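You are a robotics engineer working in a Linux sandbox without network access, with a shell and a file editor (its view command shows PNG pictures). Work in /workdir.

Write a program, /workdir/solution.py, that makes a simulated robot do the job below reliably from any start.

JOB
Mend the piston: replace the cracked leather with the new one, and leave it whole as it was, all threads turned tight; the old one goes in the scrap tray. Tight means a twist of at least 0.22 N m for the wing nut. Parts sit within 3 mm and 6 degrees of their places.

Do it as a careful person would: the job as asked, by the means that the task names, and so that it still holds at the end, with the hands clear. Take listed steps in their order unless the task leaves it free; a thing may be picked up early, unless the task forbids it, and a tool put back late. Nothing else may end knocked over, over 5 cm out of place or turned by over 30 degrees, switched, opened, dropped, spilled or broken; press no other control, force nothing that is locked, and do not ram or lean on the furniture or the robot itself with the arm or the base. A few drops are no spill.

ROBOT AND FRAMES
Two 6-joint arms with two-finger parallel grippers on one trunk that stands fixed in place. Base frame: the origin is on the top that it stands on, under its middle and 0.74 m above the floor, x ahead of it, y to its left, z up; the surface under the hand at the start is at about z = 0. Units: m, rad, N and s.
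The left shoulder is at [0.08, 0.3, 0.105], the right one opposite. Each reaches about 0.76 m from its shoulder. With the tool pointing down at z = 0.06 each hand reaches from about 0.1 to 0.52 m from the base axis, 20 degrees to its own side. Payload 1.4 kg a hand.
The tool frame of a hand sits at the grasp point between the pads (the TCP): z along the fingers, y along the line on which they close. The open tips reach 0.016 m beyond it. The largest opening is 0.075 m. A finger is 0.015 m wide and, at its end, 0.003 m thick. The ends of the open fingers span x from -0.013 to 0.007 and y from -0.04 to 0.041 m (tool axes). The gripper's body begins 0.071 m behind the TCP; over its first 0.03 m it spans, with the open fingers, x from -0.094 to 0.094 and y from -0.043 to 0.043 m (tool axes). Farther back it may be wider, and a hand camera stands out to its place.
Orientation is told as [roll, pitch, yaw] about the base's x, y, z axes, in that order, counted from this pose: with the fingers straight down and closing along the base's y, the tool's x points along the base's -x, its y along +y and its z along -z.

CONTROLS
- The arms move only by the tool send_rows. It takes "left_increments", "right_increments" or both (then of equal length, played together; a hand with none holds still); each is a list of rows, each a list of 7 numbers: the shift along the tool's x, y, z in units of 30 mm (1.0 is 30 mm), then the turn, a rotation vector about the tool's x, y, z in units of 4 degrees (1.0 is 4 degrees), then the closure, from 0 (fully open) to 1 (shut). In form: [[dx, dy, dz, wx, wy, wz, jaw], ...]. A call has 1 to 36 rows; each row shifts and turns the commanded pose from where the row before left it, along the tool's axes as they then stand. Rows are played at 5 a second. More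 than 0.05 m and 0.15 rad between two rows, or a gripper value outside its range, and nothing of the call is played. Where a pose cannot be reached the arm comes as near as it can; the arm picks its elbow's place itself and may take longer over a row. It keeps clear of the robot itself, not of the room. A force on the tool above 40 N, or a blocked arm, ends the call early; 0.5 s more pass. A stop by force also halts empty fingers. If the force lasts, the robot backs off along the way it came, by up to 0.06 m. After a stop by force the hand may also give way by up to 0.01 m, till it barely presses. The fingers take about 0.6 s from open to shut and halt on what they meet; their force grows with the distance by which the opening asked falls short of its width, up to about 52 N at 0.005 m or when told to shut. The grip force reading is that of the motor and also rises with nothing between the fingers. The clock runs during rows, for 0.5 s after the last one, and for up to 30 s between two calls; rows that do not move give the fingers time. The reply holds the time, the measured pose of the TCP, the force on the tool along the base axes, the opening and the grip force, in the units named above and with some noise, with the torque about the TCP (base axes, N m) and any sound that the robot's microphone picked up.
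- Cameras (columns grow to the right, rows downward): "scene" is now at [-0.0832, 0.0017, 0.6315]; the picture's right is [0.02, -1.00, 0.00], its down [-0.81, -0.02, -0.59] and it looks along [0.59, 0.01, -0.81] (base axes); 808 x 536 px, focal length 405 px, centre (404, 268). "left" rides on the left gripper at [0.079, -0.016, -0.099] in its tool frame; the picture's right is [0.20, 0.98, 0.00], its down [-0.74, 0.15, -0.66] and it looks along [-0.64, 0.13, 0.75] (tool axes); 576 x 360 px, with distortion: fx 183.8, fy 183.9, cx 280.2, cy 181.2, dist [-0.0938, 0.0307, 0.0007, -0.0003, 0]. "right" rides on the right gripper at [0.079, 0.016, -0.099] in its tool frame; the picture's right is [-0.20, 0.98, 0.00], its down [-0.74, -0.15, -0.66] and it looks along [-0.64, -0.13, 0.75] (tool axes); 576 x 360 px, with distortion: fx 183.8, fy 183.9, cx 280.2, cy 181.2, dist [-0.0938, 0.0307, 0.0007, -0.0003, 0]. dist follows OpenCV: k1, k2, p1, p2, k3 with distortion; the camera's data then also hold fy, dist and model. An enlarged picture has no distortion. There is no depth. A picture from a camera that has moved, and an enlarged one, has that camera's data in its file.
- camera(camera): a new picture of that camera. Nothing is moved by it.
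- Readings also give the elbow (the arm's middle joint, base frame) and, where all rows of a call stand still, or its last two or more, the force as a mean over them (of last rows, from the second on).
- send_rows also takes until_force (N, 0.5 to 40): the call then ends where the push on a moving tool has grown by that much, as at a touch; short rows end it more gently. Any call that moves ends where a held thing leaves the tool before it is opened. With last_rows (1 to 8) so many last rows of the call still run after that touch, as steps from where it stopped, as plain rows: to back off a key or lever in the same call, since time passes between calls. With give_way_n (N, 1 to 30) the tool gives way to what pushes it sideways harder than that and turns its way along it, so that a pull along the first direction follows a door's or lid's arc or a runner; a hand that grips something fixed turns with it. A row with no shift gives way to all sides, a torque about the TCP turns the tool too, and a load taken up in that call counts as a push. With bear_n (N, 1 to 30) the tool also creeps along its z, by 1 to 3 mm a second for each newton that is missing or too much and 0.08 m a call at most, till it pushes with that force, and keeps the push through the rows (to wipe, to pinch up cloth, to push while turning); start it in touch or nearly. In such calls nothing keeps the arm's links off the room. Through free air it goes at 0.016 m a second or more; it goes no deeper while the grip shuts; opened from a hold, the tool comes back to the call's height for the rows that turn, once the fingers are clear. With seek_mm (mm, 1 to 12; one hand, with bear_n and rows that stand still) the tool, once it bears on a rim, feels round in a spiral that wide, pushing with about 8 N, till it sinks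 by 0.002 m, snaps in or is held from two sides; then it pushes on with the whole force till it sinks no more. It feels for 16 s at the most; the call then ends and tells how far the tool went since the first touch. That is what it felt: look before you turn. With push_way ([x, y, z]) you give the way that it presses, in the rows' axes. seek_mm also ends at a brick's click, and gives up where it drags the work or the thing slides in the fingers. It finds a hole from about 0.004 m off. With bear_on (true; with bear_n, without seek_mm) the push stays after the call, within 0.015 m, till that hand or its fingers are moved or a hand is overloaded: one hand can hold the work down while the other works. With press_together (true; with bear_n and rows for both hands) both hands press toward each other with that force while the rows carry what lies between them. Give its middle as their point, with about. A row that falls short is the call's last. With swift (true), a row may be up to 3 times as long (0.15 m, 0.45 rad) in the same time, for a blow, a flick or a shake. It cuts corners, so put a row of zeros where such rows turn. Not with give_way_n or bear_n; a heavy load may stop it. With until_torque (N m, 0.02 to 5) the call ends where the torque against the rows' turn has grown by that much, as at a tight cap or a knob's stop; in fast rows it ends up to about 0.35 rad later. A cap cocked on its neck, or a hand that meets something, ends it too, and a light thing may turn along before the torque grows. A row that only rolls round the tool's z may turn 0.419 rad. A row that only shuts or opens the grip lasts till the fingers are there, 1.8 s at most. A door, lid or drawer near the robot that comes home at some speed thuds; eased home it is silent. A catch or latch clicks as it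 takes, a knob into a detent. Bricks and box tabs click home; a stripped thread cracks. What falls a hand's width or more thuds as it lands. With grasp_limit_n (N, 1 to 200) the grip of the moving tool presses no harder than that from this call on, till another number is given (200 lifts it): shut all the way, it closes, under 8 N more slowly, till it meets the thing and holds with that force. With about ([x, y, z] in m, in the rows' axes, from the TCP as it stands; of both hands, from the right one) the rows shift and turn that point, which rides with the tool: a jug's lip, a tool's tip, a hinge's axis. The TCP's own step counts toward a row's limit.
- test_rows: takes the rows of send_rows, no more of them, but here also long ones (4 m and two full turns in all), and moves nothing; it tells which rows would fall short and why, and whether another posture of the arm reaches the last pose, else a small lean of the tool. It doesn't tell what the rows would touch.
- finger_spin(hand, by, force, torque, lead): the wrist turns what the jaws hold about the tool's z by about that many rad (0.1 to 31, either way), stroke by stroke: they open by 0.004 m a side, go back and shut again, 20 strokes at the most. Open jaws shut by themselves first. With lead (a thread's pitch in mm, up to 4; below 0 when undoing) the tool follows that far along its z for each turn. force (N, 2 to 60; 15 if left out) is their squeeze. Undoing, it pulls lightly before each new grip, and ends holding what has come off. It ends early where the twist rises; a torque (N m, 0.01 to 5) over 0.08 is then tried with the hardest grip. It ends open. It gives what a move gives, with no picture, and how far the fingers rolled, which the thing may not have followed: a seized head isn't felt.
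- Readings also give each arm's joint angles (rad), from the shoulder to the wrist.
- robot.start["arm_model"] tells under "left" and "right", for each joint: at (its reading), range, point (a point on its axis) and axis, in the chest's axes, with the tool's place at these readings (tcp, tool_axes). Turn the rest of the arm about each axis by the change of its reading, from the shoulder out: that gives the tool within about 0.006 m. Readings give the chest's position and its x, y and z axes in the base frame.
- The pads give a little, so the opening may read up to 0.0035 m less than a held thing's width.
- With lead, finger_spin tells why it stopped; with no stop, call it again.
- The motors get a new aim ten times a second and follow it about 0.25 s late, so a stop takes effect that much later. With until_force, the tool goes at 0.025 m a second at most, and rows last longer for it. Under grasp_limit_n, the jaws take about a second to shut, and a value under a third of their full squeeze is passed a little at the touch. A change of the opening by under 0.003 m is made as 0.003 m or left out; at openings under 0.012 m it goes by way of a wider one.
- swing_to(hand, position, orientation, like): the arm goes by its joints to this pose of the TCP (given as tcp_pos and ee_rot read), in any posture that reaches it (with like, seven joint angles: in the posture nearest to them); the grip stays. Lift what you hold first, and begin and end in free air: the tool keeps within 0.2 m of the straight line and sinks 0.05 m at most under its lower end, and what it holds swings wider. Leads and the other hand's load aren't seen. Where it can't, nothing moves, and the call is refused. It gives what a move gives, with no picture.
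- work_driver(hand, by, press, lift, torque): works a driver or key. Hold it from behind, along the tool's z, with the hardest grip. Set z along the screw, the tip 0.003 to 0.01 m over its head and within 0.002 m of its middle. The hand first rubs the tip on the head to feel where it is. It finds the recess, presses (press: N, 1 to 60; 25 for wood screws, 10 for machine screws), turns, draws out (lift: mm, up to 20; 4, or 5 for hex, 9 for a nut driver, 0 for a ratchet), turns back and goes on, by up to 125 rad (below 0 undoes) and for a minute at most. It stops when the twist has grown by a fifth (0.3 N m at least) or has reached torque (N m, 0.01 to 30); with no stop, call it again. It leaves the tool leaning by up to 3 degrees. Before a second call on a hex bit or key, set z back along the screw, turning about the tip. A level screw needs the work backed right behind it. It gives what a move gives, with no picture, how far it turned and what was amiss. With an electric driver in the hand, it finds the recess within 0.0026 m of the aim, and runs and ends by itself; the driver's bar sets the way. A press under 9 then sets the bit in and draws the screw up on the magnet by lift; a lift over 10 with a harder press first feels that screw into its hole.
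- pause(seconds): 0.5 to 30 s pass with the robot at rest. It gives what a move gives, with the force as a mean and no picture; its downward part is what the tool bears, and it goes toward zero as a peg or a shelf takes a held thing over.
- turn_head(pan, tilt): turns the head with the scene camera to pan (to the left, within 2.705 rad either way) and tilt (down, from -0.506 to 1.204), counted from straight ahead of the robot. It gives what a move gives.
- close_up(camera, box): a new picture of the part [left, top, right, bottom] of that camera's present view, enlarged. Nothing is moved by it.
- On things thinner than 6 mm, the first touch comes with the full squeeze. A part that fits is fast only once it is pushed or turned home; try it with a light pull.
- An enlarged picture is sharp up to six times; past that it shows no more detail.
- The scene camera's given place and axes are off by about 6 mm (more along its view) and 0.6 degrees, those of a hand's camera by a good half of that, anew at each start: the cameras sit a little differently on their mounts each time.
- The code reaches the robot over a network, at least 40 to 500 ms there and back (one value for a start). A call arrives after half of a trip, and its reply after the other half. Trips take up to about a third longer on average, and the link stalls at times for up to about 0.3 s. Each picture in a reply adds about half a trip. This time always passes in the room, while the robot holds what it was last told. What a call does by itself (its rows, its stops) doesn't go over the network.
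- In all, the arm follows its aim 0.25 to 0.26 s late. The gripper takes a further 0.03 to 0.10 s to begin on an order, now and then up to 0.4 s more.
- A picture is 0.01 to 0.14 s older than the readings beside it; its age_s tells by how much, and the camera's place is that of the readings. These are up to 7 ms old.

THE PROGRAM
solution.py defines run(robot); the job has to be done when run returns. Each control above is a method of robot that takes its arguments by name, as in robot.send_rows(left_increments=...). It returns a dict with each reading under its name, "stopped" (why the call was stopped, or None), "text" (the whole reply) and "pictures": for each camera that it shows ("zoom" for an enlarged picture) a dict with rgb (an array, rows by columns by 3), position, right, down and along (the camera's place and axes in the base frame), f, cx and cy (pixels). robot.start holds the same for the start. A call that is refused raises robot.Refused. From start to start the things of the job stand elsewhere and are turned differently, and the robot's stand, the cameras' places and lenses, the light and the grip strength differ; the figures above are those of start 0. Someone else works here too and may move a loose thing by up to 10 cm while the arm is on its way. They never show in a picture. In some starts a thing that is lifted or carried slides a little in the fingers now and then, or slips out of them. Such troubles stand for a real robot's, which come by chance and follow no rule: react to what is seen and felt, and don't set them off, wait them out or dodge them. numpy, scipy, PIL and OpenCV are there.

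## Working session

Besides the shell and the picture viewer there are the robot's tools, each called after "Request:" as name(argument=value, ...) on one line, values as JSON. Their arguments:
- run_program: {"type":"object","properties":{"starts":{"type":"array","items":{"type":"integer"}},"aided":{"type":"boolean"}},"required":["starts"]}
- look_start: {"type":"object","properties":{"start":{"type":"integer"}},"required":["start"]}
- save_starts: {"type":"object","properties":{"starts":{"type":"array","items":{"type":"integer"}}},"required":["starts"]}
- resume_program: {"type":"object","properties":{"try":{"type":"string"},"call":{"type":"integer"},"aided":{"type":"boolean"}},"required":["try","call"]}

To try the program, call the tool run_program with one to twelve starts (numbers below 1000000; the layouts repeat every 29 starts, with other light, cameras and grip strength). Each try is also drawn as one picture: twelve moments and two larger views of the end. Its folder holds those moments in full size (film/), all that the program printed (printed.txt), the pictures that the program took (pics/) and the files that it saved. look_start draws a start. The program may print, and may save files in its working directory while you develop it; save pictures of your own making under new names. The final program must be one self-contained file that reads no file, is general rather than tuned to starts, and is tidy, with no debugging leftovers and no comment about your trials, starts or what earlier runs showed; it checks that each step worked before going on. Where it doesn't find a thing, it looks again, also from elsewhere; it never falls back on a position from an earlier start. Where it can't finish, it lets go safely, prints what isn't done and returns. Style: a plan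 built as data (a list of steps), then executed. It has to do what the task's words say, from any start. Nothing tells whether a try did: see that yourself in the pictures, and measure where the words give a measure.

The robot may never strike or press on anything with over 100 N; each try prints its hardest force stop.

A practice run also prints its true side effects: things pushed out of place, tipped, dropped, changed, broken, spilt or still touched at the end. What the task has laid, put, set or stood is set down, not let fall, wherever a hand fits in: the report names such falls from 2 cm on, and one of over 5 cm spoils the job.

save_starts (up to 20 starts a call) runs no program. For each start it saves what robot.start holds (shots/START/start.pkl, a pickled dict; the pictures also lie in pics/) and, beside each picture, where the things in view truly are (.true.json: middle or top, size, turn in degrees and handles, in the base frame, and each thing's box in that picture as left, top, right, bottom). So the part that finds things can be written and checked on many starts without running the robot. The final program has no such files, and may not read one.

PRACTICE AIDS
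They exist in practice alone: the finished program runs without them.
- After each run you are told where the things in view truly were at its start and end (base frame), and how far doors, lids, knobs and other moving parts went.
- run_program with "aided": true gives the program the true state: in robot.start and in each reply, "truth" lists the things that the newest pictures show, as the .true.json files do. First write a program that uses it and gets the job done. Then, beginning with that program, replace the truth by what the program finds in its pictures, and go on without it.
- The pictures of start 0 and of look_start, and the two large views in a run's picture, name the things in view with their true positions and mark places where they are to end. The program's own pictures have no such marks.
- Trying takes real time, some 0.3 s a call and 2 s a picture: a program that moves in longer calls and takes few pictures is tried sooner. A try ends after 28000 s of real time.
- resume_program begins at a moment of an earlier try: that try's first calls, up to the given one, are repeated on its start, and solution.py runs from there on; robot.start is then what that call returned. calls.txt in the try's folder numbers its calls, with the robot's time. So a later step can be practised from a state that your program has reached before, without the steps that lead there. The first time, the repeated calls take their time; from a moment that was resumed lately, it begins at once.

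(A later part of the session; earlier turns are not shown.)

```bash
cd /workdir/dev; cat c4_arm.py
```

```text
# ---------------------------------------------------------------- moving

def hand_axes(heading, tilt=0.0, up=Z):
    """Tool axes with the fingers down, leaning toward the heading, and the camera behind them."""
    return swing(Z, up) @ rotation(Z * heading) @ rotation(-Y * tilt) @ TOOL_DOWN


def gripping(pose, grip, heading):
    """The tool's pose for this grip on a part at this pose; its upper end counts as its top."""
    R = hand_axes(heading, grip.tilt, pose.axis)
    return Pose(pose([0, 0, grip.tips]) - R @ (TIP + Y * grip.aside), R)


class Arm:
    """One arm with its gripper and hand camera. All poses are in the frame of its own readings."""
    JOINTS = [0, 1, 3, 4, 5, 6]
    FRICTION = np.array([6, 10, 11, 8, 6, 4]) * 1e-3    # how far each joint trails its command, rad
    STIFFNESS = np.array([80, 80, 80, 10, 10, 10])      # N m per rad
    OPEN = 0.075
    FINGER = np.array([(1, 2, 9, 6), (-3, 7, -8, 11), (-6, 16, -30, 19), (-8, 28, -58, 29)]) * MM
    BODY = np.array([(x, y, -78, 10) for x in np.linspace(-88, 88, 14) for y in np.linspace(-37, 37, 6)]
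                    + [(x, y, -94, 18) for x in np.linspace(-78, 78, 6) for y in (-27, 27)] + [(0, 0, -130, 40), (0, 0, -170, 40)]) * MM
    LEAN = 36       # degrees that the hand can tilt at the table, with its body clear of it

    def __init__(self, robot, side, hints):
        self.robot, self.side, self.hints = robot, side, hints
        start = robot.start
        model, chest = start["arm_model"][side], np.array(start["chest position"])
        self.rest, self.range = np.array(model["at"])[self.JOINTS], np.array(model["range"])[self.JOINTS]
        self.pivots, self.axes = np.array(model["point"])[self.JOINTS] + chest, unit(np.array(model["axis"])[self.JOINTS])
        self.rest_pose = Pose(model["tcp"] + chest, Rotation.from_matrix(np.array(model["tool_axes"]).T).as_matrix())
        self.base = self.pivots[0] * [1, 1, 0]
        self.outward = np.sign(self.base[1])
        self.other = None
        self.barred = []                # poses that could not be reached
        self.part = self.held = None    # what it holds, and that part's pose in the tool's frame
        self.read(start)
        self.command, self.adrift, self.aside = self.pose, False, False
        self.bias, self.friction, self.way = np.zeros(6), self.FRICTION, np.zeros(6)
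        self.closure, self.opening = 0.0, self.OPEN
        self.camera = Camera(robot, side)
        self.mount = self.pose.inverse() @ self.camera.whole.camera
        self.mount_error = np.zeros(3)

    def read(self, reply):
        side = self.side
        self.pose = Pose(reply[f"{side}_tcp_pos"], Rotation.from_euler("xyz", reply[f"{side}_ee_rot"]).as_matrix() @ TOOL_DOWN)
        self.joints = self.solve(self.pose, np.array(reply[f"{side}_joint angles"])[self.JOINTS])
        self.torque = np.array(reply[f"{side}_wrist_torque"])
        self.gap = reply[f"{side}_finger_gap"]

    def zoom(self, points, margin):
        self.camera.whole.camera = self.pose @ self.mount.shifted(self.mount_error)
        self.camera.shift = self.pose.R @ self.mount_error
        return self.camera.zoom(points, margin)

    def bearing(self, point):
        return float(np.arctan2(*(point - self.base)[1::-1]))

    def forward(self, joints):
        """The tool's pose at these joint angles, its Jacobian, and the joints' places."""
        frame, pivots, axes = Pose(), [], []
        turns = Rotation.from_rotvec(self.axes * (joints - self.rest)[:, None]).as_matrix()
        for pivot, axis, turn in zip(self.pivots, self.axes, turns):
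            pivots.append(frame(pivot))
            axes.append(frame.R @ axis)
            frame = frame @ Pose(pivot - turn @ pivot, turn)
        pose = frame @ self.rest_pose
        return pose, np.c_[np.cross(axes, pose.p - np.array(pivots)), axes].T, pivots

    def solve(self, pose, joints=None):
        """The joint angles for a pose, near the given ones; NaN where there are none."""
        if joints is None:
            joints = self.rest + np.eye(6)[0] * self.axes[0, 2] * self.bearing(pose([0, 0, -0.1]))
        for _ in range(25):
            now, jacobian, _ = self.forward(joints)
            error = np.r_[pose.p - now.p, rotvec(pose.R @ now.R.T)]
            if norm(error) < 1e-5:
                return joints
            step = np.linalg.solve(jacobian.T @ jacobian + 1e-6 * np.eye(6), jacobian.T @ error)
            joints = joints + step / max(1, abs(step).max() / 0.4)
        return joints * np.nan

    def sag(self, joints):
        """The lead that the joints need to bear what the hand holds."""
        if not self.part:
            return np.zeros(6)
        pose, jacobian, _ = self.forward(joints)
        return jacobian.T @ np.r_[Z, np.cross(pose.R @ TIP, Z)] * self.part.weight / self.STIFFNESS

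    def slack(self, joints):
        """How far the joint that is nearest to its end stays from it."""
        if np.isnan(joints).any():
            return -1.0
        joints = joints + self.sag(joints)
        return float(np.minimum(joints - self.range[:, 0], self.range[:, 1] - joints).min())

    def within_reach(self, pose):
        """The pose, leant outward about the fingertips as far as the wrist needs it."""
        axis = unit(np.cross(pose.p - self.base, Z))
        for lean in np.r_[0:10, 10:50:4] * DEG:
            leant = pose.turned(rotation(axis * lean), pose(TIP / 2))
            if self.slack(self.solve(leant)) > 0.03:
                return leant
        raise Trouble("a pose is out of reach")

    def placing(self, frame, heading):
        """The tool's pose that stands the held part on the frame, with that end up which faces the hand."""
        held = self.held if self.held.axis[2] < 0 else self.part.flipped(self.held)
        R = hand_axes(heading, 0, frame.axis)
        R = swing(R @ held.axis, frame.axis) @ R
        return Pose(frame.p - R @ held.p, R)

    def resting(self, spot):
        """Tool poses that rest the held part on the spot, as nearly upright as the hand can get it."""
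        axis = self.held.axis * (-np.sign(self.held.axis[2]) if self.part is OLD else 1)
        tilt = max(np.arange(-self.LEAN, self.LEAN + 1) * DEG, key=lambda tilt: (hand_axes(0, tilt) @ axis)[2])
        R = hand_axes(0, tilt)
        stands = angle(R @ axis, Z) < 12 * DEG
        R = swing(R @ axis, Z) @ R if stands else R
        turns = (0, 15, -15, 45, -45) if stands and tilt > -5 * DEG else (90, -90, 75, -75)
        axes = [Pose(R=rotation(Z * (self.bearing(spot) + turn * DEG)) @ R) for turn in turns]
        return [pose.shifted(spot - self.part.base(pose @ self.held)) for pose in axes]

    def bulk(self, joints, gap):
        """Balls that cover the hand with what it holds, the forearm, and the upper arm."""
        pose, _, pivots = self.forward(joints)
        finger = self.FINGER + [0, gap / 2, 0, 0]
        hand = np.vstack([finger, finger * [1, -1, 1, 1], self.BODY, [*self.mount.p, 0.024]]
                         + ([self.part.bulk_at(self.held)[::3]] if self.part else []))
        return (np.c_[pose(hand[:, :3]), hand[:, 3]], balls([*np.linspace(pivots[2], pivots[3], 6), pivots[4]], 0.04),
                balls(np.linspace(pivots[1], pivots[2], 10), 0.048))

    def room(self, joints, gap, obstacles, floor=0.0):
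        """How far the arm stays from the obstacles, from itself and from the table."""
        hand, forearm, upper_arm = self.bulk(joints, gap)
        own = np.vstack([hand, forearm])
        return min(clearance(own, obstacles), clearance(hand, upper_arm), float((own[:, 2] - own[:, 3]).min()) - floor)

    def play(self, commands, **options):
        """Play commanded poses as rows."""
        poses = [self.command]
        for command in commands:
            start = poses[-1]
            n = int(max(norm(command.p - start.p) / 0.048, norm(rotvec(start.R.T @ command.R)) / 0.148)) + 1
            poses += [start.toward(command, k / n) for k in range(1, n + 1)]
        for first in range(0, len(poses) - 1, 36):
            batch = poses[first:first + 37]
            steps = [a.inverse() @ b for a, b in zip(batch, batch[1:])]
            rows = [[float(v) for v in (*step.p / 0.03, *rotvec(step.R) / (4 * DEG), self.closure)] for step in steps]
            reply = self.robot.send_rows(**{f"{self.side}_increments": rows}, **options)
            self.read(reply)
            self.other.read(reply)
            self.command, short = batch[-1], "out of reach" in reply["text"]
            trouble = reply["stopped"] or short and "the arm fell short"
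            if short or trouble and "force" in trouble:
                self.barred.append(batch[-1])
            for arm in (self, self.other):
                if trouble:
                    arm.command, arm.adrift = arm.pose, True
            if self.part and self.gap < min(0.4 * self.part.grip.width, 0.006):
                trouble = f"the {self.part.name} slipped from the fingers"
                self.hints[self.part], self.part = self.pose.p, None
            if trouble:
                raise Stopped(trouble)

    def resync(self):
        """After a stop, give the command a known pose again. The hand has to be in free air."""
        if self.adrift:
            pose, like = self.pose, np.zeros(7)
            like[self.JOINTS] = self.joints
            with suppress(self.robot.Refused):
                self.read(self.robot.swing_to(hand=self.side, position=pose.p.tolist(), like=like.tolist(),
                                              orientation=Rotation.from_matrix(pose.R @ TOOL_DOWN).as_euler("xyz").tolist()))
                self.command, self.adrift = pose, False

    def follow(self, path, free=False):
        """Go through the joint angles, leading each joint by its friction and its load.

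        If the hand is free, touching nothing, the error that is left corrects these leads."""
        commands, last = [], self.joints
        for joints in path:
            moving = abs(joints - last) > 7e-4
            self.way, last = np.where(moving, np.sign(joints - last), self.way), np.where(moving, joints, last)
            aim = joints + self.sag(joints) + self.bias + self.friction * self.way
            commands.append(self.forward(np.clip(aim, self.range[:, 0] + 0.002, self.range[:, 1] - 0.002))[0])
        self.play(commands + commands[-1:])
        if free:
            goal = self.forward(path[-1])[0]
            if norm(goal(TIP) - self.pose(TIP)) > 0.016:
                self.barred.append(goal)
                raise Stopped("the hand met something")
            error = np.nan_to_num(path[-1] - self.joints)
            self.bias = np.clip(self.bias + 0.6 * np.clip(error, -0.025, 0.025), -0.045, 0.045)
            self.friction = np.clip(self.friction + 0.25 * np.clip(error, -0.005, 0.005) * self.way, 0.4 * self.FRICTION, 1.8 * self.FRICTION)

    def line(self, goals, joints, step=0.02):
        """Joint angles along straight lines through the goals."""
        path, start = [], self.forward(joints)[0]
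        for goal in goals:
            n = int(max(norm(goal.p - start.p) / step, norm(rotvec(start.R.T @ goal.R)) / 0.14)) + 1
            for k in range(1, n + 1):
                joints = self.solve(start.toward(goal, k / n), joints)
                if self.slack(joints) < -0.1:
                    raise Trouble("a pose is out of reach")
                path.append(joints)
            start = goal
        return path

    def move(self, *goals, step=0.005, free=False):
        self.follow(self.line(goals, self.joints, step), free)

    def relax(self):
        """Stop pressing on whatever the hand touches."""
        self.way = np.zeros(6)
        self.move(self.pose)

    def sweep(self, joints, goal):
        """Joint angles that change evenly, from the given ones to those of a pose."""
        last = self.solve(goal)
        if self.slack(last) < 0:
            raise Trouble("a pose is out of reach")
        n = int(max(norm(goal.p - self.forward(joints)[0].p) / 0.02, abs(last - joints).max() / 0.1)) + 1
        return list(np.linspace(joints, last, n + 1)[1:])

    def route(self, goal, height, straight):
        """Joint angles that rise to the height, straight or turning the hand, swing over and sink to the goal."""
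        first, last = [self.within_reach(pose.shifted(Z * (height - pose.p[2]))) if pose.p[2] < height else pose
                       for pose in (self.pose if straight else Pose(self.pose.p, goal.R), goal)]
        path = self.line([first], self.joints) if straight else self.sweep(self.joints, first)
        path += self.sweep(path[-1], last)
        return path + self.line([goal], path[-1])

    def open(self, opening=None):
        """Open the fingers; by default as far as they were before they shut."""
        self.opening = opening or self.opening
        self.closure, self.part = 1 - self.opening / self.OPEN, None
        self.play([self.command] * 2)

    def shut(self, grip):
        self.closure = 1 - grip.shut / self.OPEN
        self.play([self.command] * 2, grasp_limit_n=grip.force)
        if abs(self.gap - grip.width) > grip.give:
            raise Trouble("the fingers did not close on the part")
```

```bash
cd /workdir/dev; cat c5_bench.py
```

```text
# ---------------------------------------------------------------- the bench

def headings(middle, widest=120):
    """Headings about a middle one, the nearest first."""
    return [middle + turn * DEG for turn in sorted(range(-widest, widest + 1, 15), key=abs)]


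def apart(a, b):
    return norm((a - b)[:2])


class Bench:
    """What stands where, how to find it, and how to get about between the things."""
    AMPLE, SCANT = 0.025, 0.008     # room around the hand

    def __init__(self, robot):
        self.places = {}    # poses of the things that are known to be on the table
        self.hints = {}     # where things were last
        self.arms = left, right = Arm(robot, "left", self.hints), Arm(robot, "right", self.hints)
        left.other, right.other = right, left
        self.head = Camera(robot, "scene")
        self.stack = [PAIR, DISC, WEIGHT, COLLAR, NUT]
        self.rod = None

    @property
    def piston(self):
        return piston_with(*self.stack)

    def obstacles(self, ignore=None):
        """Balls that cover the head's mast, the arms' feet and all that stands on the table."""
        things = {**self.places, **({self.piston: self.rod} if self.rod else {})}
        feet = [balls(arm.base + np.outer(np.linspace(-0.09, 0.09, 9), Y), 0.06) for arm in self.arms]
        return np.vstack([column(np.zeros(3), 0.052, 0.6), *feet] + [thing.bulk_at(pose) for thing, pose in things.items() if thing is not ignore])

    def choose(self, arm, options, poses, gap, obstacles=None, floor=-0.06, least=SCANT):
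        """The first option whose tool poses are well in reach and have ample room, else the best; and its room."""
        obstacles, best = self.obstacles() if obstacles is None else obstacles, (None, least)
        for option in options:
            room = self.AMPLE
            for pose in poses(option):
                joints = arm.solve(pose)
                barred = any(norm(pose.p - bar.p) < 0.05 and norm(pose.R - bar.R) < 0.15 for bar in arm.barred)
                room = -1.0 if barred or arm.slack(joints) < 0.04 else min(room, 0.2 * arm.slack(joints))
                if room > best[1]:
                    room = min(room, arm.room(joints, gap, obstacles, floor))
                if room <= best[1]:
                    break
            else:
                best = option, room
                if room == self.AMPLE:
                    break
        return best

    def go(self, arm, goal):
        """Go to a pose through free air, no higher than it takes."""
        arm.resync()
        arm.aside, other = False, arm.other
        obstacles, best = np.vstack([self.obstacles(), *other.bulk(other.joints, other.gap)]), (-1.0, None)
        for straight, height in product((True, False), (0.0, 0.07, 0.11, 0.15, 0.19, 0.22, 0.25, 0.29)):
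            try:
                path = arm.route(goal, height, straight)
            except Trouble:
                continue
            rooms = [arm.room(joints, arm.gap, obstacles) for joints in path]
            spare = min(rooms) - min(self.AMPLE, rooms[0], rooms[-1])
            if spare > -0.003:
                return arm.follow(path, free=True)
            if min(rooms) > max(best[0], self.SCANT):
                best = min(rooms), path
        if best[1] is None:
            raise Trouble("no free way for the arm")
        arm.follow(best[1], free=True)

    def retire(self, arm):
        """Take the hand aside, high over the table."""
        if not arm.aside:
            heading = arm.outward * 25 * DEG
            self.go(arm, Pose(arm.base + rotation(Z * heading) @ (0.21, 0, 0.16), hand_axes(heading, 15 * DEG)))
            arm.aside = True

    def travel(self, arm, goal):
        """Go to a pose, once the other hand has made way."""
        self.retire(arm.other)
        self.go(arm, goal)

    def see(self, arm, thing, guess, reach=0.006, stances=(Pose(),)):
        """Take a close picture of the thing, and give its pose."""
        view = arm.zoom(guess(thing.points), reach + 0.05 * (thing is TRAY))
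        view.covers = [(arm.part.shape, arm.pose @ arm.held)] if arm.part else []
        share, pose = locate(view, thing.shape, [guess @ stance for stance in stances], reach, reach)
        if share < thing.sure:
            raise Trouble(f"the {thing.name} is not where it was expected")
        return pose

    def look_out(self, arm, point, turn):
        """Bring the hand camera to where it overlooks the table around a point; tells whether it could."""
        def poses(heading):
            return [Pose(point + rotation(Z * heading) @ (-0.09, 0, height), hand_axes(heading, 8 * DEG))]

        for height in (0.14, 0.19):
            heading, _ = self.choose(arm, headings(arm.bearing(point) + turn, 30), poses, arm.gap)
            if heading is not None:
                with suppress(Trouble):
                    self.travel(arm, poses(heading)[0])
                    return True
        return False

    def outlooks(self, hint):
        """Bring one camera after the other into place; yields it with the area that it is to search."""
        def from_hands(point, turn):
            for arm in sorted(self.arms, key=lambda each: (each.part is not None, apart(each.base, point))):
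                if self.look_out(arm, point, turn):
                    yield arm, point, (0.12, 0.12), 0.04
                    return

        table = (0.28, 0.0), (0.21, 0.48), 0.06
        if hint is not None:
            yield from from_hands(hint * [1, 1, 0], 0)
        yield self.head, *table
        for arm in self.arms:
            self.retire(arm)
        yield self.head, *table
        tiles = sorted(grid((0.32, 0), (0.2, 0.5), 0.2), key=lambda tile: 0 if hint is None else apart(tile, hint))
        for tile in tiles:
            yield self.head, tile, (0.12, 0.12), 0.06
        for turn in (0, 50 * DEG, -50 * DEG):
            for tile in tiles:
                yield from from_hands(tile, turn)

    def may_stand(self, thing, pose, view):
        """Whether a thing that seems to be there is on the table, and not another thing or a picture of one."""
        eye, foot = view.camera.p, grounded(view, pose, Pose()).p
        if LEAFLET in self.places and cdist(np.linspace(eye, foot, 100), self.places[LEAFLET](LEAFLET.bulk[:, :3])).min() < 0.017:
            return False
        if thing in (OLD, NEW) and (view.warmth(pose(thing.points * [0.8, 0.8, 1])) > 0.2) != (thing is NEW):
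            return False
        if thing is TRAY and self.rod and apart(foot, self.rod.p) < 0.07:
            return False
        return abs(thing.lift(pose)) < 0.045 and all(apart(pose.p, other.p) > 0.025 for known, other in self.places.items() if known is not TRAY)

    def find(self, thing):
        """Search the table for a thing, and give its pose."""
        for camera, middle, reach, spacing in self.outlooks(self.hints.get(thing)):
            view, fits = camera.zoom(grid(middle, reach, spacing), 0.03), []
            guesses = scan(view, thing.shape, thing.stances + thing.fallen, middle, reach, spacing)
            for guess in [guess for guess in guesses if self.may_stand(thing, guess, view)][:4]:
                close = camera.zoom(guess(thing.points), 0.012 + 0.05 * (thing is TRAY))
                share, pose = locate(close, thing.shape, [guess], 0.012, 0.02)
                if share > thing.sure + 0.12 and self.may_stand(thing, pose, view):
                    fits.append((share, pose))
            if fits:
                pose = max(fits, key=lambda fit: fit[0])[1]
                return grounded(view, pose, pose.shifted(-Z * thing.lift(pose))) if camera is self.head else pose
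        raise Missing(f"the {thing.name} is nowhere to be seen")

    def place_of(self, thing):
        if thing not in self.places:
            self.places[thing] = self.find(thing)
        return self.places[thing]

    def confirm(self, arm, thing, reach, stances=(Pose(),)):
        """See a thing again where it was; if it has gone, it will be searched for."""
        guess = self.places.pop(thing)
        self.hints[thing] = guess.p
        self.places[thing] = self.see(arm, thing, guess, reach, stances)
        return self.places[thing]

    def free_spot(self, arm, taker):
        """The pose in which the arm sets down what it holds on a clear spot, where the taker can get it."""
        obstacles = self.obstacles()
        low = obstacles[obstacles[:, 2] < 0.08] * [1, 1, 0, 1]
        spots = sorted(grid((0.28, 0), (0.12, 0.5), 0.02), key=lambda spot: apart(spot, self.rod.p) + 0.7 * apart(spot, taker.base))
        for clear in (0.08, 0.06, 0.045):
            for spot in spots:
                if clearance(balls([spot], 0), low) > clear and all(0.2 < apart(spot, each.base) < 0.45 for each in (arm, taker)):
                    goal, room = self.choose(arm, arm.resting(spot), lambda pose: [pose], arm.opening, obstacles)
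                    if room > 0.25 * clear:
                        pose = goal @ arm.held if upright(goal @ arm.held) else Pose(spot)
                        if self.best_grip(taker, arm.part, pose, arm.part.grip)[1] > 0.25 * clear:
                            return goal
        raise Trouble("no free spot on the table")

    def best_grip(self, arm, part, pose, grip, heading=None, least=SCANT):
        """The side and heading for taking a part off the table with this grip, and the room that they leave."""
        heading = arm.bearing(pose.p) if heading is None else heading
        along = np.cross(pose.R[:, 0], Z) if part is NUT else pose.axis
        along = np.arctan2(along[1], along[0])
        if abs(pose.axis[2]) < 0.8:     # on its side: the hand comes from its top end
            top = along + np.pi * (np.cos(np.arctan2(pose.axis[1], pose.axis[0]) - along) < 0)
            ways = [top + np.pi * (grip.tilt > 0)]
        elif part is NUT:
            ways = sorted([along + turn * DEG for turn in (90, -90)], key=lambda way: abs(wrap(way - heading)))
        else:
            ways = headings(heading)
        obstacles = self.obstacles(part)
        return self.choose(arm, [(replace(grip, aside=aside), way) for way in ways for aside in {grip.aside, -grip.aside}],
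                           lambda option: [gripping(part.handle(pose).raised(lift), *option) for lift in (0, 0.03, 0.06)], grip.opening,
                           obstacles[obstacles[:, 2] + obstacles[:, 3] > part.base(pose)[2] + 0.005], least=least)
```

```bash
cd /workdir/dev; sed -n 1,300p c6_job.py
```

```text
# ---------------------------------------------------------------- the job

class Job(Bench):
    """The steps. Each sets out from what is known at the time, so it can be tried again after a mishap."""
    STROKE = np.array([-70, 110]) * DEG     # the rolls of the hand between which the nut is undone; mirrored to do it up
    TIGHT = 0.38                            # N m on the nut, beyond what the running wrist shows

    def __init__(self, robot):
        super().__init__(robot)
        self.main = self.helper = None
        self.joined = True      # the cracked leather still clings to the seat
        self.sightings = []     # where the rod appears at various rolls of the hand

    # ---- getting ready

    def survey(self):
        for pose in scan(self.head.whole, LEAFLET.shape, LEAFLET.stances, (0.45, 0), (0.15, 0.42), 0.06)[:1]:
            self.places[LEAFLET] = grounded(self.head.whole, pose, Pose(R=pose.R))
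        rod = Pose(self.find(self.piston).p)
        _, plate = locate(self.head.zoom(rod(VISE.points), 0.03), VISE.shape, [rod @ stance for stance in VISE.stances], 0.004, 0, 0.001)
        self.rod = Pose(rod.p, swing(plate.axis, Z) @ plate.R)
        self.main, self.helper = sorted(self.arms, key=lambda arm: apart(arm.base, self.rod.p))
        for arm in self.arms:
            self.retire(arm)
            self.calibrate(arm)
        self.place_of(TRAY)
        self.place_of(NEW)

    def calibrate(self, arm):
        """Find where the hand camera really sits, from its view of the open fingers."""
        share, pose = locate(arm.zoom(arm.pose(FINGERS.points), 0.012), FINGERS.shape, [arm.pose], 0.012, 0.012, tilt=0.001)
        if share > FINGERS.sure:
            arm.mount_error = arm.mount_error + arm.pose.R.T @ (arm.pose(TIP) - pose(TIP))

    # ---- parts and the table

    def see_held(self, arm, view=None):
        """Measure how the part sits in the fingers; a leather that is gripped across is out of shape there."""
        if arm.part is OLD or arm.part is NEW and arm.gap > 0.008:
            return
        guess = arm.pose @ arm.held
        view = view or arm.zoom(guess(arm.part.points), 0.01)
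        share, pose = locate(view, arm.part.shape, [guess], 0.008, 0.008)
        if arm.part is PAIR:
            bare = locate(view, SEAT.shape, [guess.raised(SEAT.seat - PAIR.seat)], 0.008, 0.008)
            if bare[0] > max(share + 0.12, SURE):
                (share, pose), arm.part = bare, SEAT
                self.note_parted()
        if share < arm.part.sure:
            raise Trouble(f"the {arm.part.name} is not seen in the hand")
        arm.held = arm.pose.inverse() @ pose.shifted((view.camera.p - pose.p) * arm.part.grip.shrink)

    def note_parted(self):
        self.joined = False
        self.hints[OLD] = self.hints[SEAT] = self.hints[PAIR]

    def seize(self, arm, part, pose, grip):
        arm.shut(grip)
        held = arm.pose.inverse() @ pose
        if part.shape.round:
            held.R = swing(np.sign(held.axis[2]) * Z, held.axis) @ (np.eye(3) if held.axis[2] > 0 else TOOL_DOWN)
        arm.part, arm.held = part, held
        self.places.pop(part, None)
        self.hints[part] = pose.p

    def pick_up(self, arm, part, grip, least=Bench.SCANT):
        """Take a part off the table; tells whether the arm has a way to."""
        pose, heading = self.place_of(part), None
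        spins = [spun(turn) for turn in range(-24, 25, 12)] if part is NUT else [Pose()]
        for hover, reach in ((0.04, 0.03), (0.008, 0.012)):
            way, _ = self.best_grip(arm, part, pose, grip, heading, least)
            if way is None:
                return False
            grip, heading = way
            if arm.opening != grip.opening or arm.gap < grip.opening - 0.004:
                arm.open(grip.opening)
            goal = gripping(part.handle(pose), grip, heading)
            self.travel(arm, goal.shifted(Z * (pose(part.points)[:, 2].max() + hover - goal(TIP)[2])))
            pose = self.confirm(arm, part, reach, part.stances if reach > 0.02 else spins)
        for _ in range(3):
            arm.move(gripping(part.handle(pose), grip, heading), free=True)
            pose = self.confirm(arm, part, 0.006)
            if norm(gripping(part.handle(pose), grip, heading)(TIP) - arm.pose(TIP)) < 0.002:
                break
        self.seize(arm, part, pose, grip)
        arm.move(arm.pose.shifted(Z * 0.035))
        self.see_held(arm)
        return True

    def set_down(self, arm, goal, opening=None):
        """Lower the held part till it rests on something, let go and see where it is."""
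        part, heights = arm.part, []
        for height in np.arange(0.018, -0.035, -0.003):
            arm.move(goal.shifted(Z * height))
            heights.append(arm.pose.p[2])
            if len(heights) > 2 and heights[-3] - heights[-1] < 0.0025:
                break
        arm.relax()
        pose = self.places[part] = arm.pose @ arm.held
        arm.open(opening)
        arm.move(arm.pose.shifted(Z * (np.ptp(pose(part.points)[:, 2]) + 0.025)), step=0.01)
        with suppress(Trouble):
            self.confirm(arm, part, 0.015)
        self.place_of(part)

    def park(self, arm, taker):
        goal = self.free_spot(arm, taker)
        spot = arm.part.base(goal @ arm.held)
        self.travel(arm, goal.shifted(Z * 0.035))
        with suppress(Trouble):
            self.see_held(arm)
        self.set_down(arm, min(arm.resting(spot), key=lambda pose: norm(pose.R - goal.R)))

    def rescue(self, part, taker):
        """Move a part that lies badly to a free spot, and turn it upright as far as one move can."""
        if upright(self.places[part]):
            grips = [replace(part.grip, tilt=tilt * DEG) for tilt in (20, 0, Arm.LEAN, -20, -Arm.LEAN)]
        else:
            grips = [replace(part.fallen_grip, tilt=tilt * DEG) for tilt in (Arm.LEAN, -Arm.LEAN, 20, -20, 1, -1)]
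        near = taker if taker is self.main or part is OLD else taker.other
        for arm, least in ((near, self.SCANT), (near.other, self.SCANT), (self.main, -0.002)):
            for grip in grips:
                if arm.part is None and self.pick_up(arm, part, grip, least):
                    return self.park(arm, taker)
        raise Trouble(f"the {part.name} is out of reach")

    def fetch(self, arm, part):
        """Get a part into this hand, from wherever it is."""
        for _ in range(8):
            if arm.part is part and (part is OLD or arm.held.axis[2] < -0.7) or part is PAIR and not self.joined:
                return
            if arm.other.part is part:
                self.park(arm.other, arm)
            elif arm.part:
                self.park(arm, self.main)
            elif self.on_rod(part):
                self.lift_off(part)
            else:
                stands = upright(self.place_of(part))
                if not ((stands or part is OLD) and self.pick_up(arm, part, part.grip if stands else part.fallen_grip)):
                    self.rescue(part, arm)
        raise Trouble(f"the {part.name} cannot be got into the hand")

    # ---- parts and the rod

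    def see_rod(self, reach=0.006, tilt=2 * DEG, view=None):
        view = view or self.main.zoom(self.rod(self.piston.points), reach)
        share, rod = locate(view, self.piston.shape, [self.rod], reach, reach, tilt)
        if share < self.piston.sure:
            raise Trouble("the piston is not where it was expected")
        self.rod = rod

    def see_both(self, tilt=0.3 * DEG, reach=0.006):
        """Measure the held part and the rod in one picture; gives the part's foot in the rod's frame."""
        arm = self.main
        view = arm.zoom(np.vstack([self.rod(self.piston.points), (arm.pose @ arm.held)(arm.part.points)]), 0.006)
        self.see_held(arm, view)
        view.covers = [(arm.part.shape, arm.pose @ arm.held)]
        self.see_rod(reach, tilt, view)
        return self.foot()

    def foot(self):
        return self.rod.inverse()(self.main.pose(self.main.held.p))

    def see_on_rod(self, part, heights, stances=(Pose(),)):
        """Measure the rod, and a part on it at one of the heights, in one picture; gives the part's pose."""
        def guesses():
            return [self.rod.raised(height) @ stance for height in heights for stance in stances]

        below = piston_with(*[other for other in self.stack if other is not part])
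        view = self.main.zoom(np.vstack([self.rod(below.points)] + [guess(part.points) for guess in guesses()]), 0.01)
        self.see_rod(0.012, 1 * DEG, view)
        share, pose = locate(view, part.shape, guesses(), 0.004, 0.003 * part.shape.round, 3 * DEG)
        if share < SURE:
            self.stack, self.hints[part] = [other for other in self.stack if other is not part], self.rod.p
            raise Trouble(f"the {part.name} is not seen on the rod")
        view.covers = [(part.shape, pose)]
        share, rod = refine([view], below.shape, self.rod, 0.5 * DEG)
        if share > below.sure:
            self.rod = rod
        return pose

    def height_of(self, pose):
        return float(self.rod.inverse()(pose.p)[2])

    def over_rod(self, heading=None):
        """Bring the empty hand over the rod and measure it."""
        arm = self.main
        heading = arm.bearing(self.rod.p) if heading is None else heading
        top = ROD_TOP + (0.045 if NUT in self.stack else 0.025)
        self.travel(arm, arm.within_reach(gripping(self.rod.raised(top), COLLAR.grip, heading)))
        self.see_rod(0.03 if not self.sightings else 0.012, 5 * DEG)

    def on_rod(self, part):
        """Whether the part is on the rod; one that was lost near it is looked for there."""
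        if part not in self.stack and part not in self.places and apart(self.hints[part], self.rod.p) < 0.06 and not self.main.part:
            with suppress(Trouble):
                self.over_rod()
                self.see_on_rod(part, THREAD if part is NUT else [part.seat], part.stances)
                self.stack.append(part)
        return part in self.stack

    def heading_at_rod(self, part, poses):
        """A heading for sliding the part along the rod."""
        arm = self.main
        heading, _ = self.choose(arm, headings(arm.bearing(self.rod.p), 75), lambda heading: [
            poses(self.rod.raised(height), heading) for height in (part.seat, ROD_TOP + 0.005)], part.grip.opening, self.obstacles(self.piston))
        if heading is None:
            raise Trouble("the rod is out of reach")
        return heading

    def lift_off(self, part):
        """Take the uppermost part off the rod."""
        arm, grip = self.main, part.grip
        if part is NUT:
            return self.unscrew()
        heading = self.heading_at_rod(part, lambda pose, heading: gripping(pose, grip, heading))
        arm.open(grip.opening)
        self.over_rod(heading)
        clear = gripping(self.rod.raised(ROD_TOP + 0.005), grip, heading)
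        for lift in (0.006, 0, 0):
            arm.move(gripping(self.rod.raised(part.seat + lift), grip, heading), step=0.01, free=True)
            self.see_rod()
            if norm(gripping(self.rod.raised(part.seat), grip, heading)(TIP) - arm.pose(TIP)) < 0.0015:
                break
        self.seize(arm, part, self.rod.raised(part.seat), grip)
        self.stack.remove(part)
        arm.move(clear, arm.within_reach(clear.shifted(self.rod.axis * 0.02)))
        self.see_held(arm)

    def align(self, heading):
        """Bring the held part over the rod, and measure both."""
        arm = self.main
        self.hints[arm.part] = self.rod.p
        self.travel(arm, arm.within_reach(arm.placing(self.rod.raised(ROD_TOP + 0.03), heading)))
        self.see_both(3 * DEG, 0.012)

    def touch_down(self, heading, beyond, depth, radius):
        """Aim the held part's hole at the rod's tip, or that far beyond it, and lower it by the depth.

        If it stays on the tip, it feels round in a spiral. Gives whether it sank."""
        arm, offset = self.main, rotation(Z * heading) @ X * beyond
        for _ in range(5):
            arm.move(arm.placing(self.rod.raised(ROD_TOP + 0.004).shifted(offset), heading), free=True)
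            if norm((self.see_both() - offset @ self.rod.R)[:2]) < 0.0009:
                break
        goal = arm.placing(self.rod.raised(ROD_TOP - depth).shifted(offset), heading)
        arm.move(goal, step=0.002)
        if self.foot()[2] > ROD_TOP - 0.005:
            spiral = [rotation(self.rod.axis * k * 36 * DEG) @ self.rod.R[:, 0] * radius * min(1, k / 14) for k in range(1, 21)]
            arm.move(*[goal.shifted(across) for across in spiral], goal)
        return self.foot()[2] < ROD_TOP - 0.005

    def enter(self, heading):
        """Get the rod's tip into the held part's hole."""
        arm = self.main
        for beyond in np.array([0, 1.5, -1.5, 3, -3]) * MM:
            if self.touch_down(heading, beyond, 0.009, 0.002):
                arm.move(arm.placing(self.rod.raised(ROD_TOP - 0.016), heading), step=0.002)
                if self.foot()[2] < ROD_TOP - 0.012:
                    return
            arm.move(arm.pose.shifted(self.rod.axis * (ROD_TOP + 0.004 - self.foot()[2])))
        raise Trouble(f"the {arm.part.name} did not go onto the rod")

    def fit(self, part):
        """Put a part on the rod and slide it down to its place."""
        arm = self.main
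        if self.on_rod(part):
            return
        self.fetch(arm, part)
        heading = self.heading_at_rod(part, arm.placing)
        self.align(heading)
        self.enter(heading)
        height = self.see_both(0.5 * DEG)[2]
        for stage in np.linspace(height, part.seat - 0.003, int((height - part.seat) / 0.03) + 2)[1:]:
            arm.move(arm.placing(self.rod.raised(stage), heading))
            height = self.see_both(1 * DEG)[2]
            if height > max(stage, part.seat) + 0.006:
                raise Trouble(f"the {part.name} is stuck on the rod")
        arm.relax()
        arm.open()
        self.back_off(arm)
        self.stack.append(part)
        self.over_rod(heading)
        if abs(self.height_of(self.see_on_rod(part, [part.seat])) - part.seat) > 0.004:
            raise Trouble(f"the {part.name} does not sit at its place")

    # ---- the wing nut

    def wrench(self, roll, foot):
        """The pose of the upright hand around the nut, at a roll from the arm's own direction."""
        rolls = np.array([seen for seen, _ in self.sightings])
        tips = np.array([rod([0, 0, ROD_TOP]) for _, rod in self.sightings])
        terms = np.c_[rolls * 0 + 1, np.cos(rolls), np.sin(rolls)]
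        tip = [1, np.cos(roll), np.sin(roll)] @ np.linalg.solve(terms.T @ terms + np.diag([0, 0.01, 0.01]), terms.T @ tips)
        axis = self.sightings[0][1].axis
        return self.main.within_reach(Pose(tip + axis * (foot + 0.012 - ROD_TOP), hand_axes(self.main.bearing(tips[0]) + roll, 0, axis)))

    def roll(self, start, end, foot, lead=0.0):
        rolls = np.linspace(start, end, int(abs(end - start) / 0.135) + 2)[1:]
```

```bash
cd /workdir/dev; sed -n 301,577p c6_job.py; cat b.sh; cat dbg2.py
```

```text
        self.main.move(*[self.wrench(roll, foot + lead * (roll - start) / (2 * np.pi)) for roll in rolls], step=0.01, free=not lead)

    def surround_nut(self, foot, stroke):
        """Lower the open hand around the nut, and learn where the rod appears as it rolls to the stroke's start.

        Gives the height of the nut's foot."""
        arm = self.main
        arm.open(arm.OPEN)
        self.over_rod()
        self.sightings, roll = [(0.0, self.rod)], 0.0
        arm.move(self.wrench(roll, foot), free=True)
        for goal in (0.0, *stroke[::-1]):
            self.roll(roll, goal, foot)
            foot = self.height_of(self.see_on_rod(NUT, THREAD, NUT.stances))
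            self.sightings, roll = (self.sightings if goal else []) + [(goal, self.rod)], goal
        return foot

    def grasp_nut(self, here, start, foot):
        """Roll the open hand to the start of a stroke and grip the nut along its wings; gives roll and foot."""
        arm = self.main
        self.roll(here, start, foot)
        nut = self.see_on_rod(NUT, [foot], NUT.stances)
        self.sightings.append((start, self.rod))
        middle = np.sign(start) * (self.STROKE[1] - np.pi / 2)
        roll = middle + wrap(np.arctan2(nut.R[1, 0], nut.R[0, 0]) - arm.bearing(self.rod.p) - middle, np.pi)
        foot = self.height_of(nut)
        self.roll(start, roll, foot)
        arm.shut(NUT.grip)
        return roll, foot

    def comes_free(self):
        """Pull lightly on the gripped nut; gives its pose if it comes."""
        arm = self.main
        with suppress(Stopped):
            arm.move(arm.within_reach(arm.pose.shifted(self.rod.axis * 0.012)), step=0.003)
        along = Pose(R=self.rod.R.T @ arm.pose.R @ TOOL_DOWN)
        along.R = swing(along.axis, Z) @ along.R
        nut = self.see_on_rod(NUT, ROD_TOP + np.array([-1, 5, 11]) * MM, [along @ spun(turn) for turn in range(-24, 25, 12)])
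        return nut if self.height_of(nut) > ROD_TOP + 0.0015 else None

    def unscrew(self):
        arm, (start, end) = self.main, self.STROKE
        foot = self.surround_nut(NUT.seat, self.STROKE)
        for stroke in range(24):
            roll, foot = self.grasp_nut(end if stroke else start, start, foot)
            self.roll(roll, end, foot, PITCH)
            nut = self.comes_free() if foot > ROD_TOP - 0.0035 else None
            if nut:
                self.stack.remove(NUT)
                arm.part, arm.held, self.hints[NUT] = NUT, arm.pose.inverse() @ nut, nut.p
                return self.back_off(arm)
            arm.open()
        raise Trouble("the wing nut does not come off")

    def start_nut(self):
        """Set the nut on the rod's tip and turn it till the thread holds it."""
        arm = self.main
        if self.on_rod(NUT):
            return
        self.fetch(arm, NUT)
        turns = arm.bearing(self.rod.p) + np.linspace(45, -45, 13) * DEG
        self.align(turns[0])
        self.touch_down(turns[0], 0, 0.004, 0.0035)
        for third in np.split(turns[1:], 3):
            self.see_both()
            arm.move(*[arm.placing(self.rod.raised(ROD_TOP - 0.003), heading) for heading in third])
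        if self.comes_free():
            raise Trouble("the wing nut did not take the thread")
        arm.open(arm.OPEN)
        self.stack.append(NUT)
        self.back_off(arm)

    def tighten(self):
        """Run the nut down stroke by stroke, feeling the twist, till it is tight."""
        arm, (start, end) = self.main, -self.STROKE
        self.start_nut()
        here, foot = start, self.surround_nut(ROD_TOP - 0.001, -self.STROKE)
        running, snug = [0.07], 0
        for stroke in range(22):
            if stroke == 4 and foot > ROD_TOP - 0.0022:
                self.unscrew()
                raise Trouble("the wing nut does not run down the thread")
            here, foot = self.grasp_nut(here, start, foot)
            twist = 0.0
            while here > end + 1e-6 and twist < self.TIGHT:
                step = (2 if snug else 6 if foot < NUT.seat + 0.0025 else 60) * DEG
                goal = max(here - step, end)
                self.roll(here, goal, foot, PITCH)
                here, foot = goal, foot + PITCH * (goal - here) / (2 * np.pi)
                twist = arm.torque @ self.rod.axis - np.median(running)
                snug = 8 if twist > 0.11 else max(snug - 1, 0)
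                if step > 10 * DEG:
                    running.append(arm.torque @ self.rod.axis)
            arm.open()
            if twist >= self.TIGHT:
                self.back_off(arm)
                self.over_rod()
                if abs(self.height_of(self.see_on_rod(NUT, [foot], NUT.stances)) - NUT.seat) > 0.004:
                    raise Trouble("the wing nut is tight before it is down")
                return
        raise Trouble("the wing nut does not get tight")

    # ---- the cracked leather

    def meeting(self):
        """Where the seat is held out, lying level, and each hand's heading there."""
        holder, helper = self.main, self.helper

        def holding(heading):
            return [holder.placing(frame, heading)]

        def taking(heading):
            return [gripping(OLD.flipped(frame).raised(back), SQUASH, heading) for back in (0, 0.07)]

        best = self.SCANT, None
        for place in sorted((spot + Z * z for spot in grid((0.28, 0), (0.08, 0.12), 0.04) for z in (0.14, 0.18, 0.22, 0.26)),
                            key=lambda place: place[2] + apart(place, np.array([0.28, 0, 0]))):
            frame = Pose(place, swing(Z, Y * holder.outward))
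            hold, room = self.choose(holder, np.array([0, 45, 90]) * DEG * holder.outward, holding, holder.gap, floor=0.01)
            if room > best[0]:
                take, more = self.choose(helper, np.array([0, 45, 90]) * DEG * helper.outward, taking, helper.OPEN, floor=0.01)
                if min(room, more) > best[0]:
                    best = min(room, more), (frame, hold, take)
            if best[0] == self.AMPLE:
                break
        if best[1] is None:
            raise Trouble("no room for both hands to meet")
        return best[1]

    def strip(self):
        """Lift the seat off with the cracked leather, and pull that off it with the other hand."""
        holder, helper = self.main, self.helper
        try:
            self.fetch(holder, PAIR)
        except Missing:
            self.note_parted()
        if not self.joined:
            return
        frame, hold, take = self.meeting()
        self.travel(holder, holder.placing(frame, hold))
        self.see_held(holder)
        pose = holder.pose @ holder.held

        def facing(back):
            return gripping(OLD.flipped(pose).raised(back), SQUASH, take)

        helper.open(SQUASH.opening)
        self.go(helper, facing(0.07))
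        try:
            pose = self.see(helper, PAIR, pose, 0.035)
            for back in (0.022, 0):
                helper.move(facing(back), free=True)
                with suppress(Trouble):
                    pose = self.see(helper, PAIR, pose, 0.007)
            helper.move(facing(0), free=True)
            for squeeze in (0, 0.003, 0):
                self.seize(helper, OLD, pose, replace(PULL, shut=PULL.shut - squeeze))
                span = holder.pose.p - helper.pose.p
                for back in np.arange(0.005, 0.03, 0.003):
                    with suppress(Stopped):
                        helper.move(facing(back), step=0.002)
                    if (holder.pose.p - helper.pose.p - span) @ pose.axis > 0.0085:
                        break
                with suppress(Trouble):
                    helper.shut(SQUASH)
                with suppress(Stopped):
                    helper.move(facing(0.035), step=0.003)
                self.see_held(holder)
                if not self.joined:
                    self.hints[OLD] = pose.p
                    return
                helper.open()
                with suppress(Trouble):
                    pose = self.see(helper, PAIR, pose, 0.008)
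                helper.move(facing(0))
            raise Trouble("the cracked leather does not come off the seat")
        finally:
            helper.move(facing(0.07), step=0.01)

    def scrap(self):
        """Lay the cracked leather in the tray."""
        def in_tray():
            return (abs(self.place_of(TRAY).inverse()(self.place_of(OLD).p)[:2]) < TRAY_INSIDE - 0.01).all()

        if all(arm.part is not OLD for arm in self.arms) and not self.on_rod(OLD) and in_tray():
            return
        arm = min(self.arms, key=lambda each: apart(each.base, self.place_of(TRAY).p))
        self.fetch(arm, OLD)
        opening = min(arm.opening, 0.064)
        for hover, reach in ((0.09, 0.035), (0.045, 0.012)):
            tray = self.places[TRAY]
            across = np.arctan2(tray.R[1, 1], tray.R[0, 1])
            heading, _ = self.choose(arm, sorted(headings(arm.bearing(tray.p), 90), key=lambda way: abs(np.sin(way - across))),
                                     lambda heading: [arm.placing(Pose(tray.p + Z * lift), heading) for lift in (TRAY_FLOOR, hover)], opening,
                                     self.obstacles(TRAY))
            if heading is None:
                raise Trouble("the scrap tray is out of reach")
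            self.travel(arm, arm.placing(Pose(tray.p + Z * hover), heading))
            tray = self.confirm(arm, TRAY, reach, [spun(turn) for turn in (-8, 0, 8)])
        self.set_down(arm, arm.placing(Pose(tray.p + Z * TRAY_FLOOR), heading), opening)
        with suppress(Trouble):
            self.confirm(arm, TRAY, 0.02)
        if not in_tray():
            raise Trouble("the cracked leather is not in the tray")

    # ---- the rest

    def set_aside(self, part):
        if self.main.part is part or self.on_rod(part):
            self.fetch(self.main, part)
            self.park(self.main, self.main)
        self.place_of(part)

    def back_off(self, arm):
        """Rise straight out of whatever the hand is in."""
        tip = arm.pose(TIP)
        at_rod = self.rod is not None and apart(tip, self.rod([0, 0, tip[2]])) < 0.045
        rise = (ROD_TOP + 0.028 + (arm.part.grip.tips if arm.part else 0) if at_rod else 0.05) - tip[2]
        if rise > 0.003:
            arm.move(arm.within_reach(arm.pose.shifted((self.rod.axis if at_rod else Z) * rise)), step=0.008)

    def recover(self):
        """After a mishap, note what has left the hands and bring them into free air."""
        for arm in self.arms:
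            if arm.part:
                with suppress(Stopped):
                    arm.play([arm.command] * 3)
            if not arm.part and arm.gap < arm.opening - 0.004:
                arm.open()
            self.back_off(arm)

    def withdraw(self):
        """Set down what the hands still hold, and take them aside."""
        for arm in self.arms:
            if arm.part:
                self.park(arm, arm)
            self.retire(arm)


PLAN = [
    ("find the things", Job.survey),
    ("unscrew the wing nut and set it aside", Job.set_aside, NUT),
    ("set the collar aside", Job.set_aside, COLLAR),
    ("set the valve weight aside", Job.set_aside, WEIGHT),
    ("set the valve disc aside", Job.set_aside, DISC),
    ("pull the cracked leather off the valve seat", Job.strip),
    ("set the valve seat aside", Job.set_aside, SEAT),
    ("put the cracked leather in the scrap tray", Job.scrap),
    ("fit the new leather", Job.fit, NEW),
    ("fit the valve seat", Job.fit, SEAT),
    ("fit the valve disc", Job.fit, DISC),
    ("fit the valve weight", Job.fit, WEIGHT),
    ("fit the collar", Job.fit, COLLAR),
    ("start the wing nut on its thread", Job.start_nut),
    ("turn the wing nut tight", Job.tighten),
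    ("take the hands clear", Job.withdraw),
]
ATTEMPTS = 6


def run(robot):
    job = Job(robot)
    for index, (words, action, *arguments) in enumerate(PLAN):
        for _ in range(ATTEMPTS):
            try:
                action(job, *arguments)
                break
            except (Trouble, robot.Refused) as trouble:
                print(f"While trying to {words}: {trouble}.")
                with suppress(Trouble, robot.Refused):
                    job.recover()
        else:
            with suppress(Trouble, robot.Refused):
                job.withdraw()
            print("Not done: " + "; ".join(step[0] for step in PLAN[index:]) + ".")
            return
    print("The piston is mended.")
#!/bin/bash
cd /workdir/dev; cat c[1-9]_*.py "$@" > ../solution.py; python3 -m py_compile ../solution.py


# ======== development only
import builtins, pickle, time, traceback, functools
np.set_printoptions(precision=1,suppress=True,linewidth=200)
_log=open('log.txt','w'); SHOTS={}; _n=[0]; _t0=time.time(); _d=[0]; _last={}; _views=[]
def log(*a): builtins.print(' '*_d[0],*a,file=_log,flush=True)
def print(*a): builtins.print(*a); log('!!!',*a)
def fmt(v):
    if isinstance(v,Arm): return v.side
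    if isinstance(v,Thing): return v.name
    if isinstance(v,Pose): return 'P%s'%(v.p*1e3).round().astype(int)
    if isinstance(v,np.ndarray): return str((v*1e3).round(1))
    if isinstance(v,float): return '%.4g'%v
    if isinstance(v,tuple): return '('+','.join(fmt(x) for x in v)+')'
    if isinstance(v,(int,bool,type(None))): return str(v)
    return '.'
def trace(cls,names,ret=False):
    for name in names.split():
        def make(f,name):
            @functools.wraps(f)
            def g(self,*a,**k):
                log('>',name,*[fmt(x) for x in a],'t=%.0f/%.0f'%(_last.get('t',0),time.time()-_t0)); _d[0]+=1
                try: r=f(self,*a,**k)
                finally: _d[0]-=1
                if ret: log('<',name,fmt(r))
                return r
            return g
        setattr(cls,name,make(getattr(cls,name),name))
trace(Job,'survey pick_up set_down park rescue enter lift_off align touch_down fit surround_nut unscrew start_nut tighten strip scrap set_aside recover withdraw go')
trace(Job,'find grasp_nut comes_free free_spot meeting',True)
PLAN=[(w,getattr(Job,f.__name__),*a) for w,f,*a in PLAN]
_read=Arm.read
def read(self,reply):
    _read(self,reply); _last.update(reply); self.reply=reply
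    extra=[l for l in reply['text'].split('\n') if not l.startswith(('t:','left_','right_','chest','head','left joints','right joints','stops so far'))]
    if extra and any(extra) and self.side=='left': log('   TEXT',*[e[:200] for e in extra])
Arm.read=read
_follow=Arm.follow
def follow(self,path,free=False):
    _follow(self,path,free); g=self.forward(path[-1])[0]
    log('  mv',self.side[0],len(path),fmt(g),'err',(self.pose(TIP)-g(TIP))*1e3,'%.1f'%(norm(rotvec(g.R.T@self.pose.R))/DEG),'F',np.array(self.reply[self.side+'_contact_force']),'Tz %.2f'%self.torque[2],'gap %.1f'%(self.gap*1e3),'sl %.2f'%min(self.slack(j) for j in path[::3]),*(['B',(self.bias*1e3).round().astype(int),(self.friction*1e3).round().astype(int)] if free else []))
Arm.follow=follow
_shut=Arm.shut
def shut(self,grip):
    try: _shut(self,grip)
    finally: log('  shut gap %.1f'%(self.gap*1e3),self.reply[self.side+'_gripper_force'])
Arm.shut=shut
_zoom=Camera.zoom
def zoom(self,points,margin):
    v=_zoom(self,points,margin); v.name='%03d'%_n[0]; _n[0]+=1; v.fits=[]
    cv2.imwrite(v.name+'.jpg',v.rgb[...,::-1],[1,93])
    SHOTS[v.name]=dict(position=v.camera.p,right=v.camera.R[:,0],down=v.camera.R[:,1],along=v.camera.R[:,2],f=v.f,cx=v.centre[0]+.5,cy=v.centre[1]+.5,dist=list(v.dist),fits=[])
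    return v
Camera.zoom=zoom
def shape_name(s):
    for t in (OLD,NEW,SEAT,PAIR,DISC,WEIGHT,COLLAR,NUT,TRAY,FINGERS,VISE):
        if s is t.shape or s is getattr(t,'gripped',0): return t.name.split()[-1] if t not in (OLD,NEW,PAIR) else {OLD:'old',NEW:'new',PAIR:'pair'}[t]
    return 'rod%d'%len(s.profiles)
_locate=locate
def locate(view,shape,guesses,reach,depth,tilt=10*DEG):
    q,p=_locate(view,shape,guesses,reach,depth,tilt); g=guesses[0]; h=.152 if shape_name(shape)[:3]=='rod' else 0
    d=g.raised(h).inverse()@p.raised(h)
    log('  see',view.name,shape_name(shape),'%.2f'%q,'at',p([0,0,h])*1e3,'d',d.p*1e3,'ax',d.axis[:2]/DEG)
    SHOTS[view.name]['fits'].append((shape_name(shape),q,p.p,p.R,view.outline(shape,p)[1].astype(np.float16))); return q,p
_sb=Job.see_both
def see_both(self,*a):
    r=_sb(self,*a); log('  FOOT',r*1e3); return r
Job.see_both=see_both
_run=run
def run(robot):
    try: _run(robot)
    except Exception: log(traceback.format_exc()); raise
    finally: pickle.dump(SHOTS,open('shots.pkl','wb')); log('END t=%.0f/%.0f'%(_last.get('t',0),time.time()-_t0),'pictures',_n[0])
```

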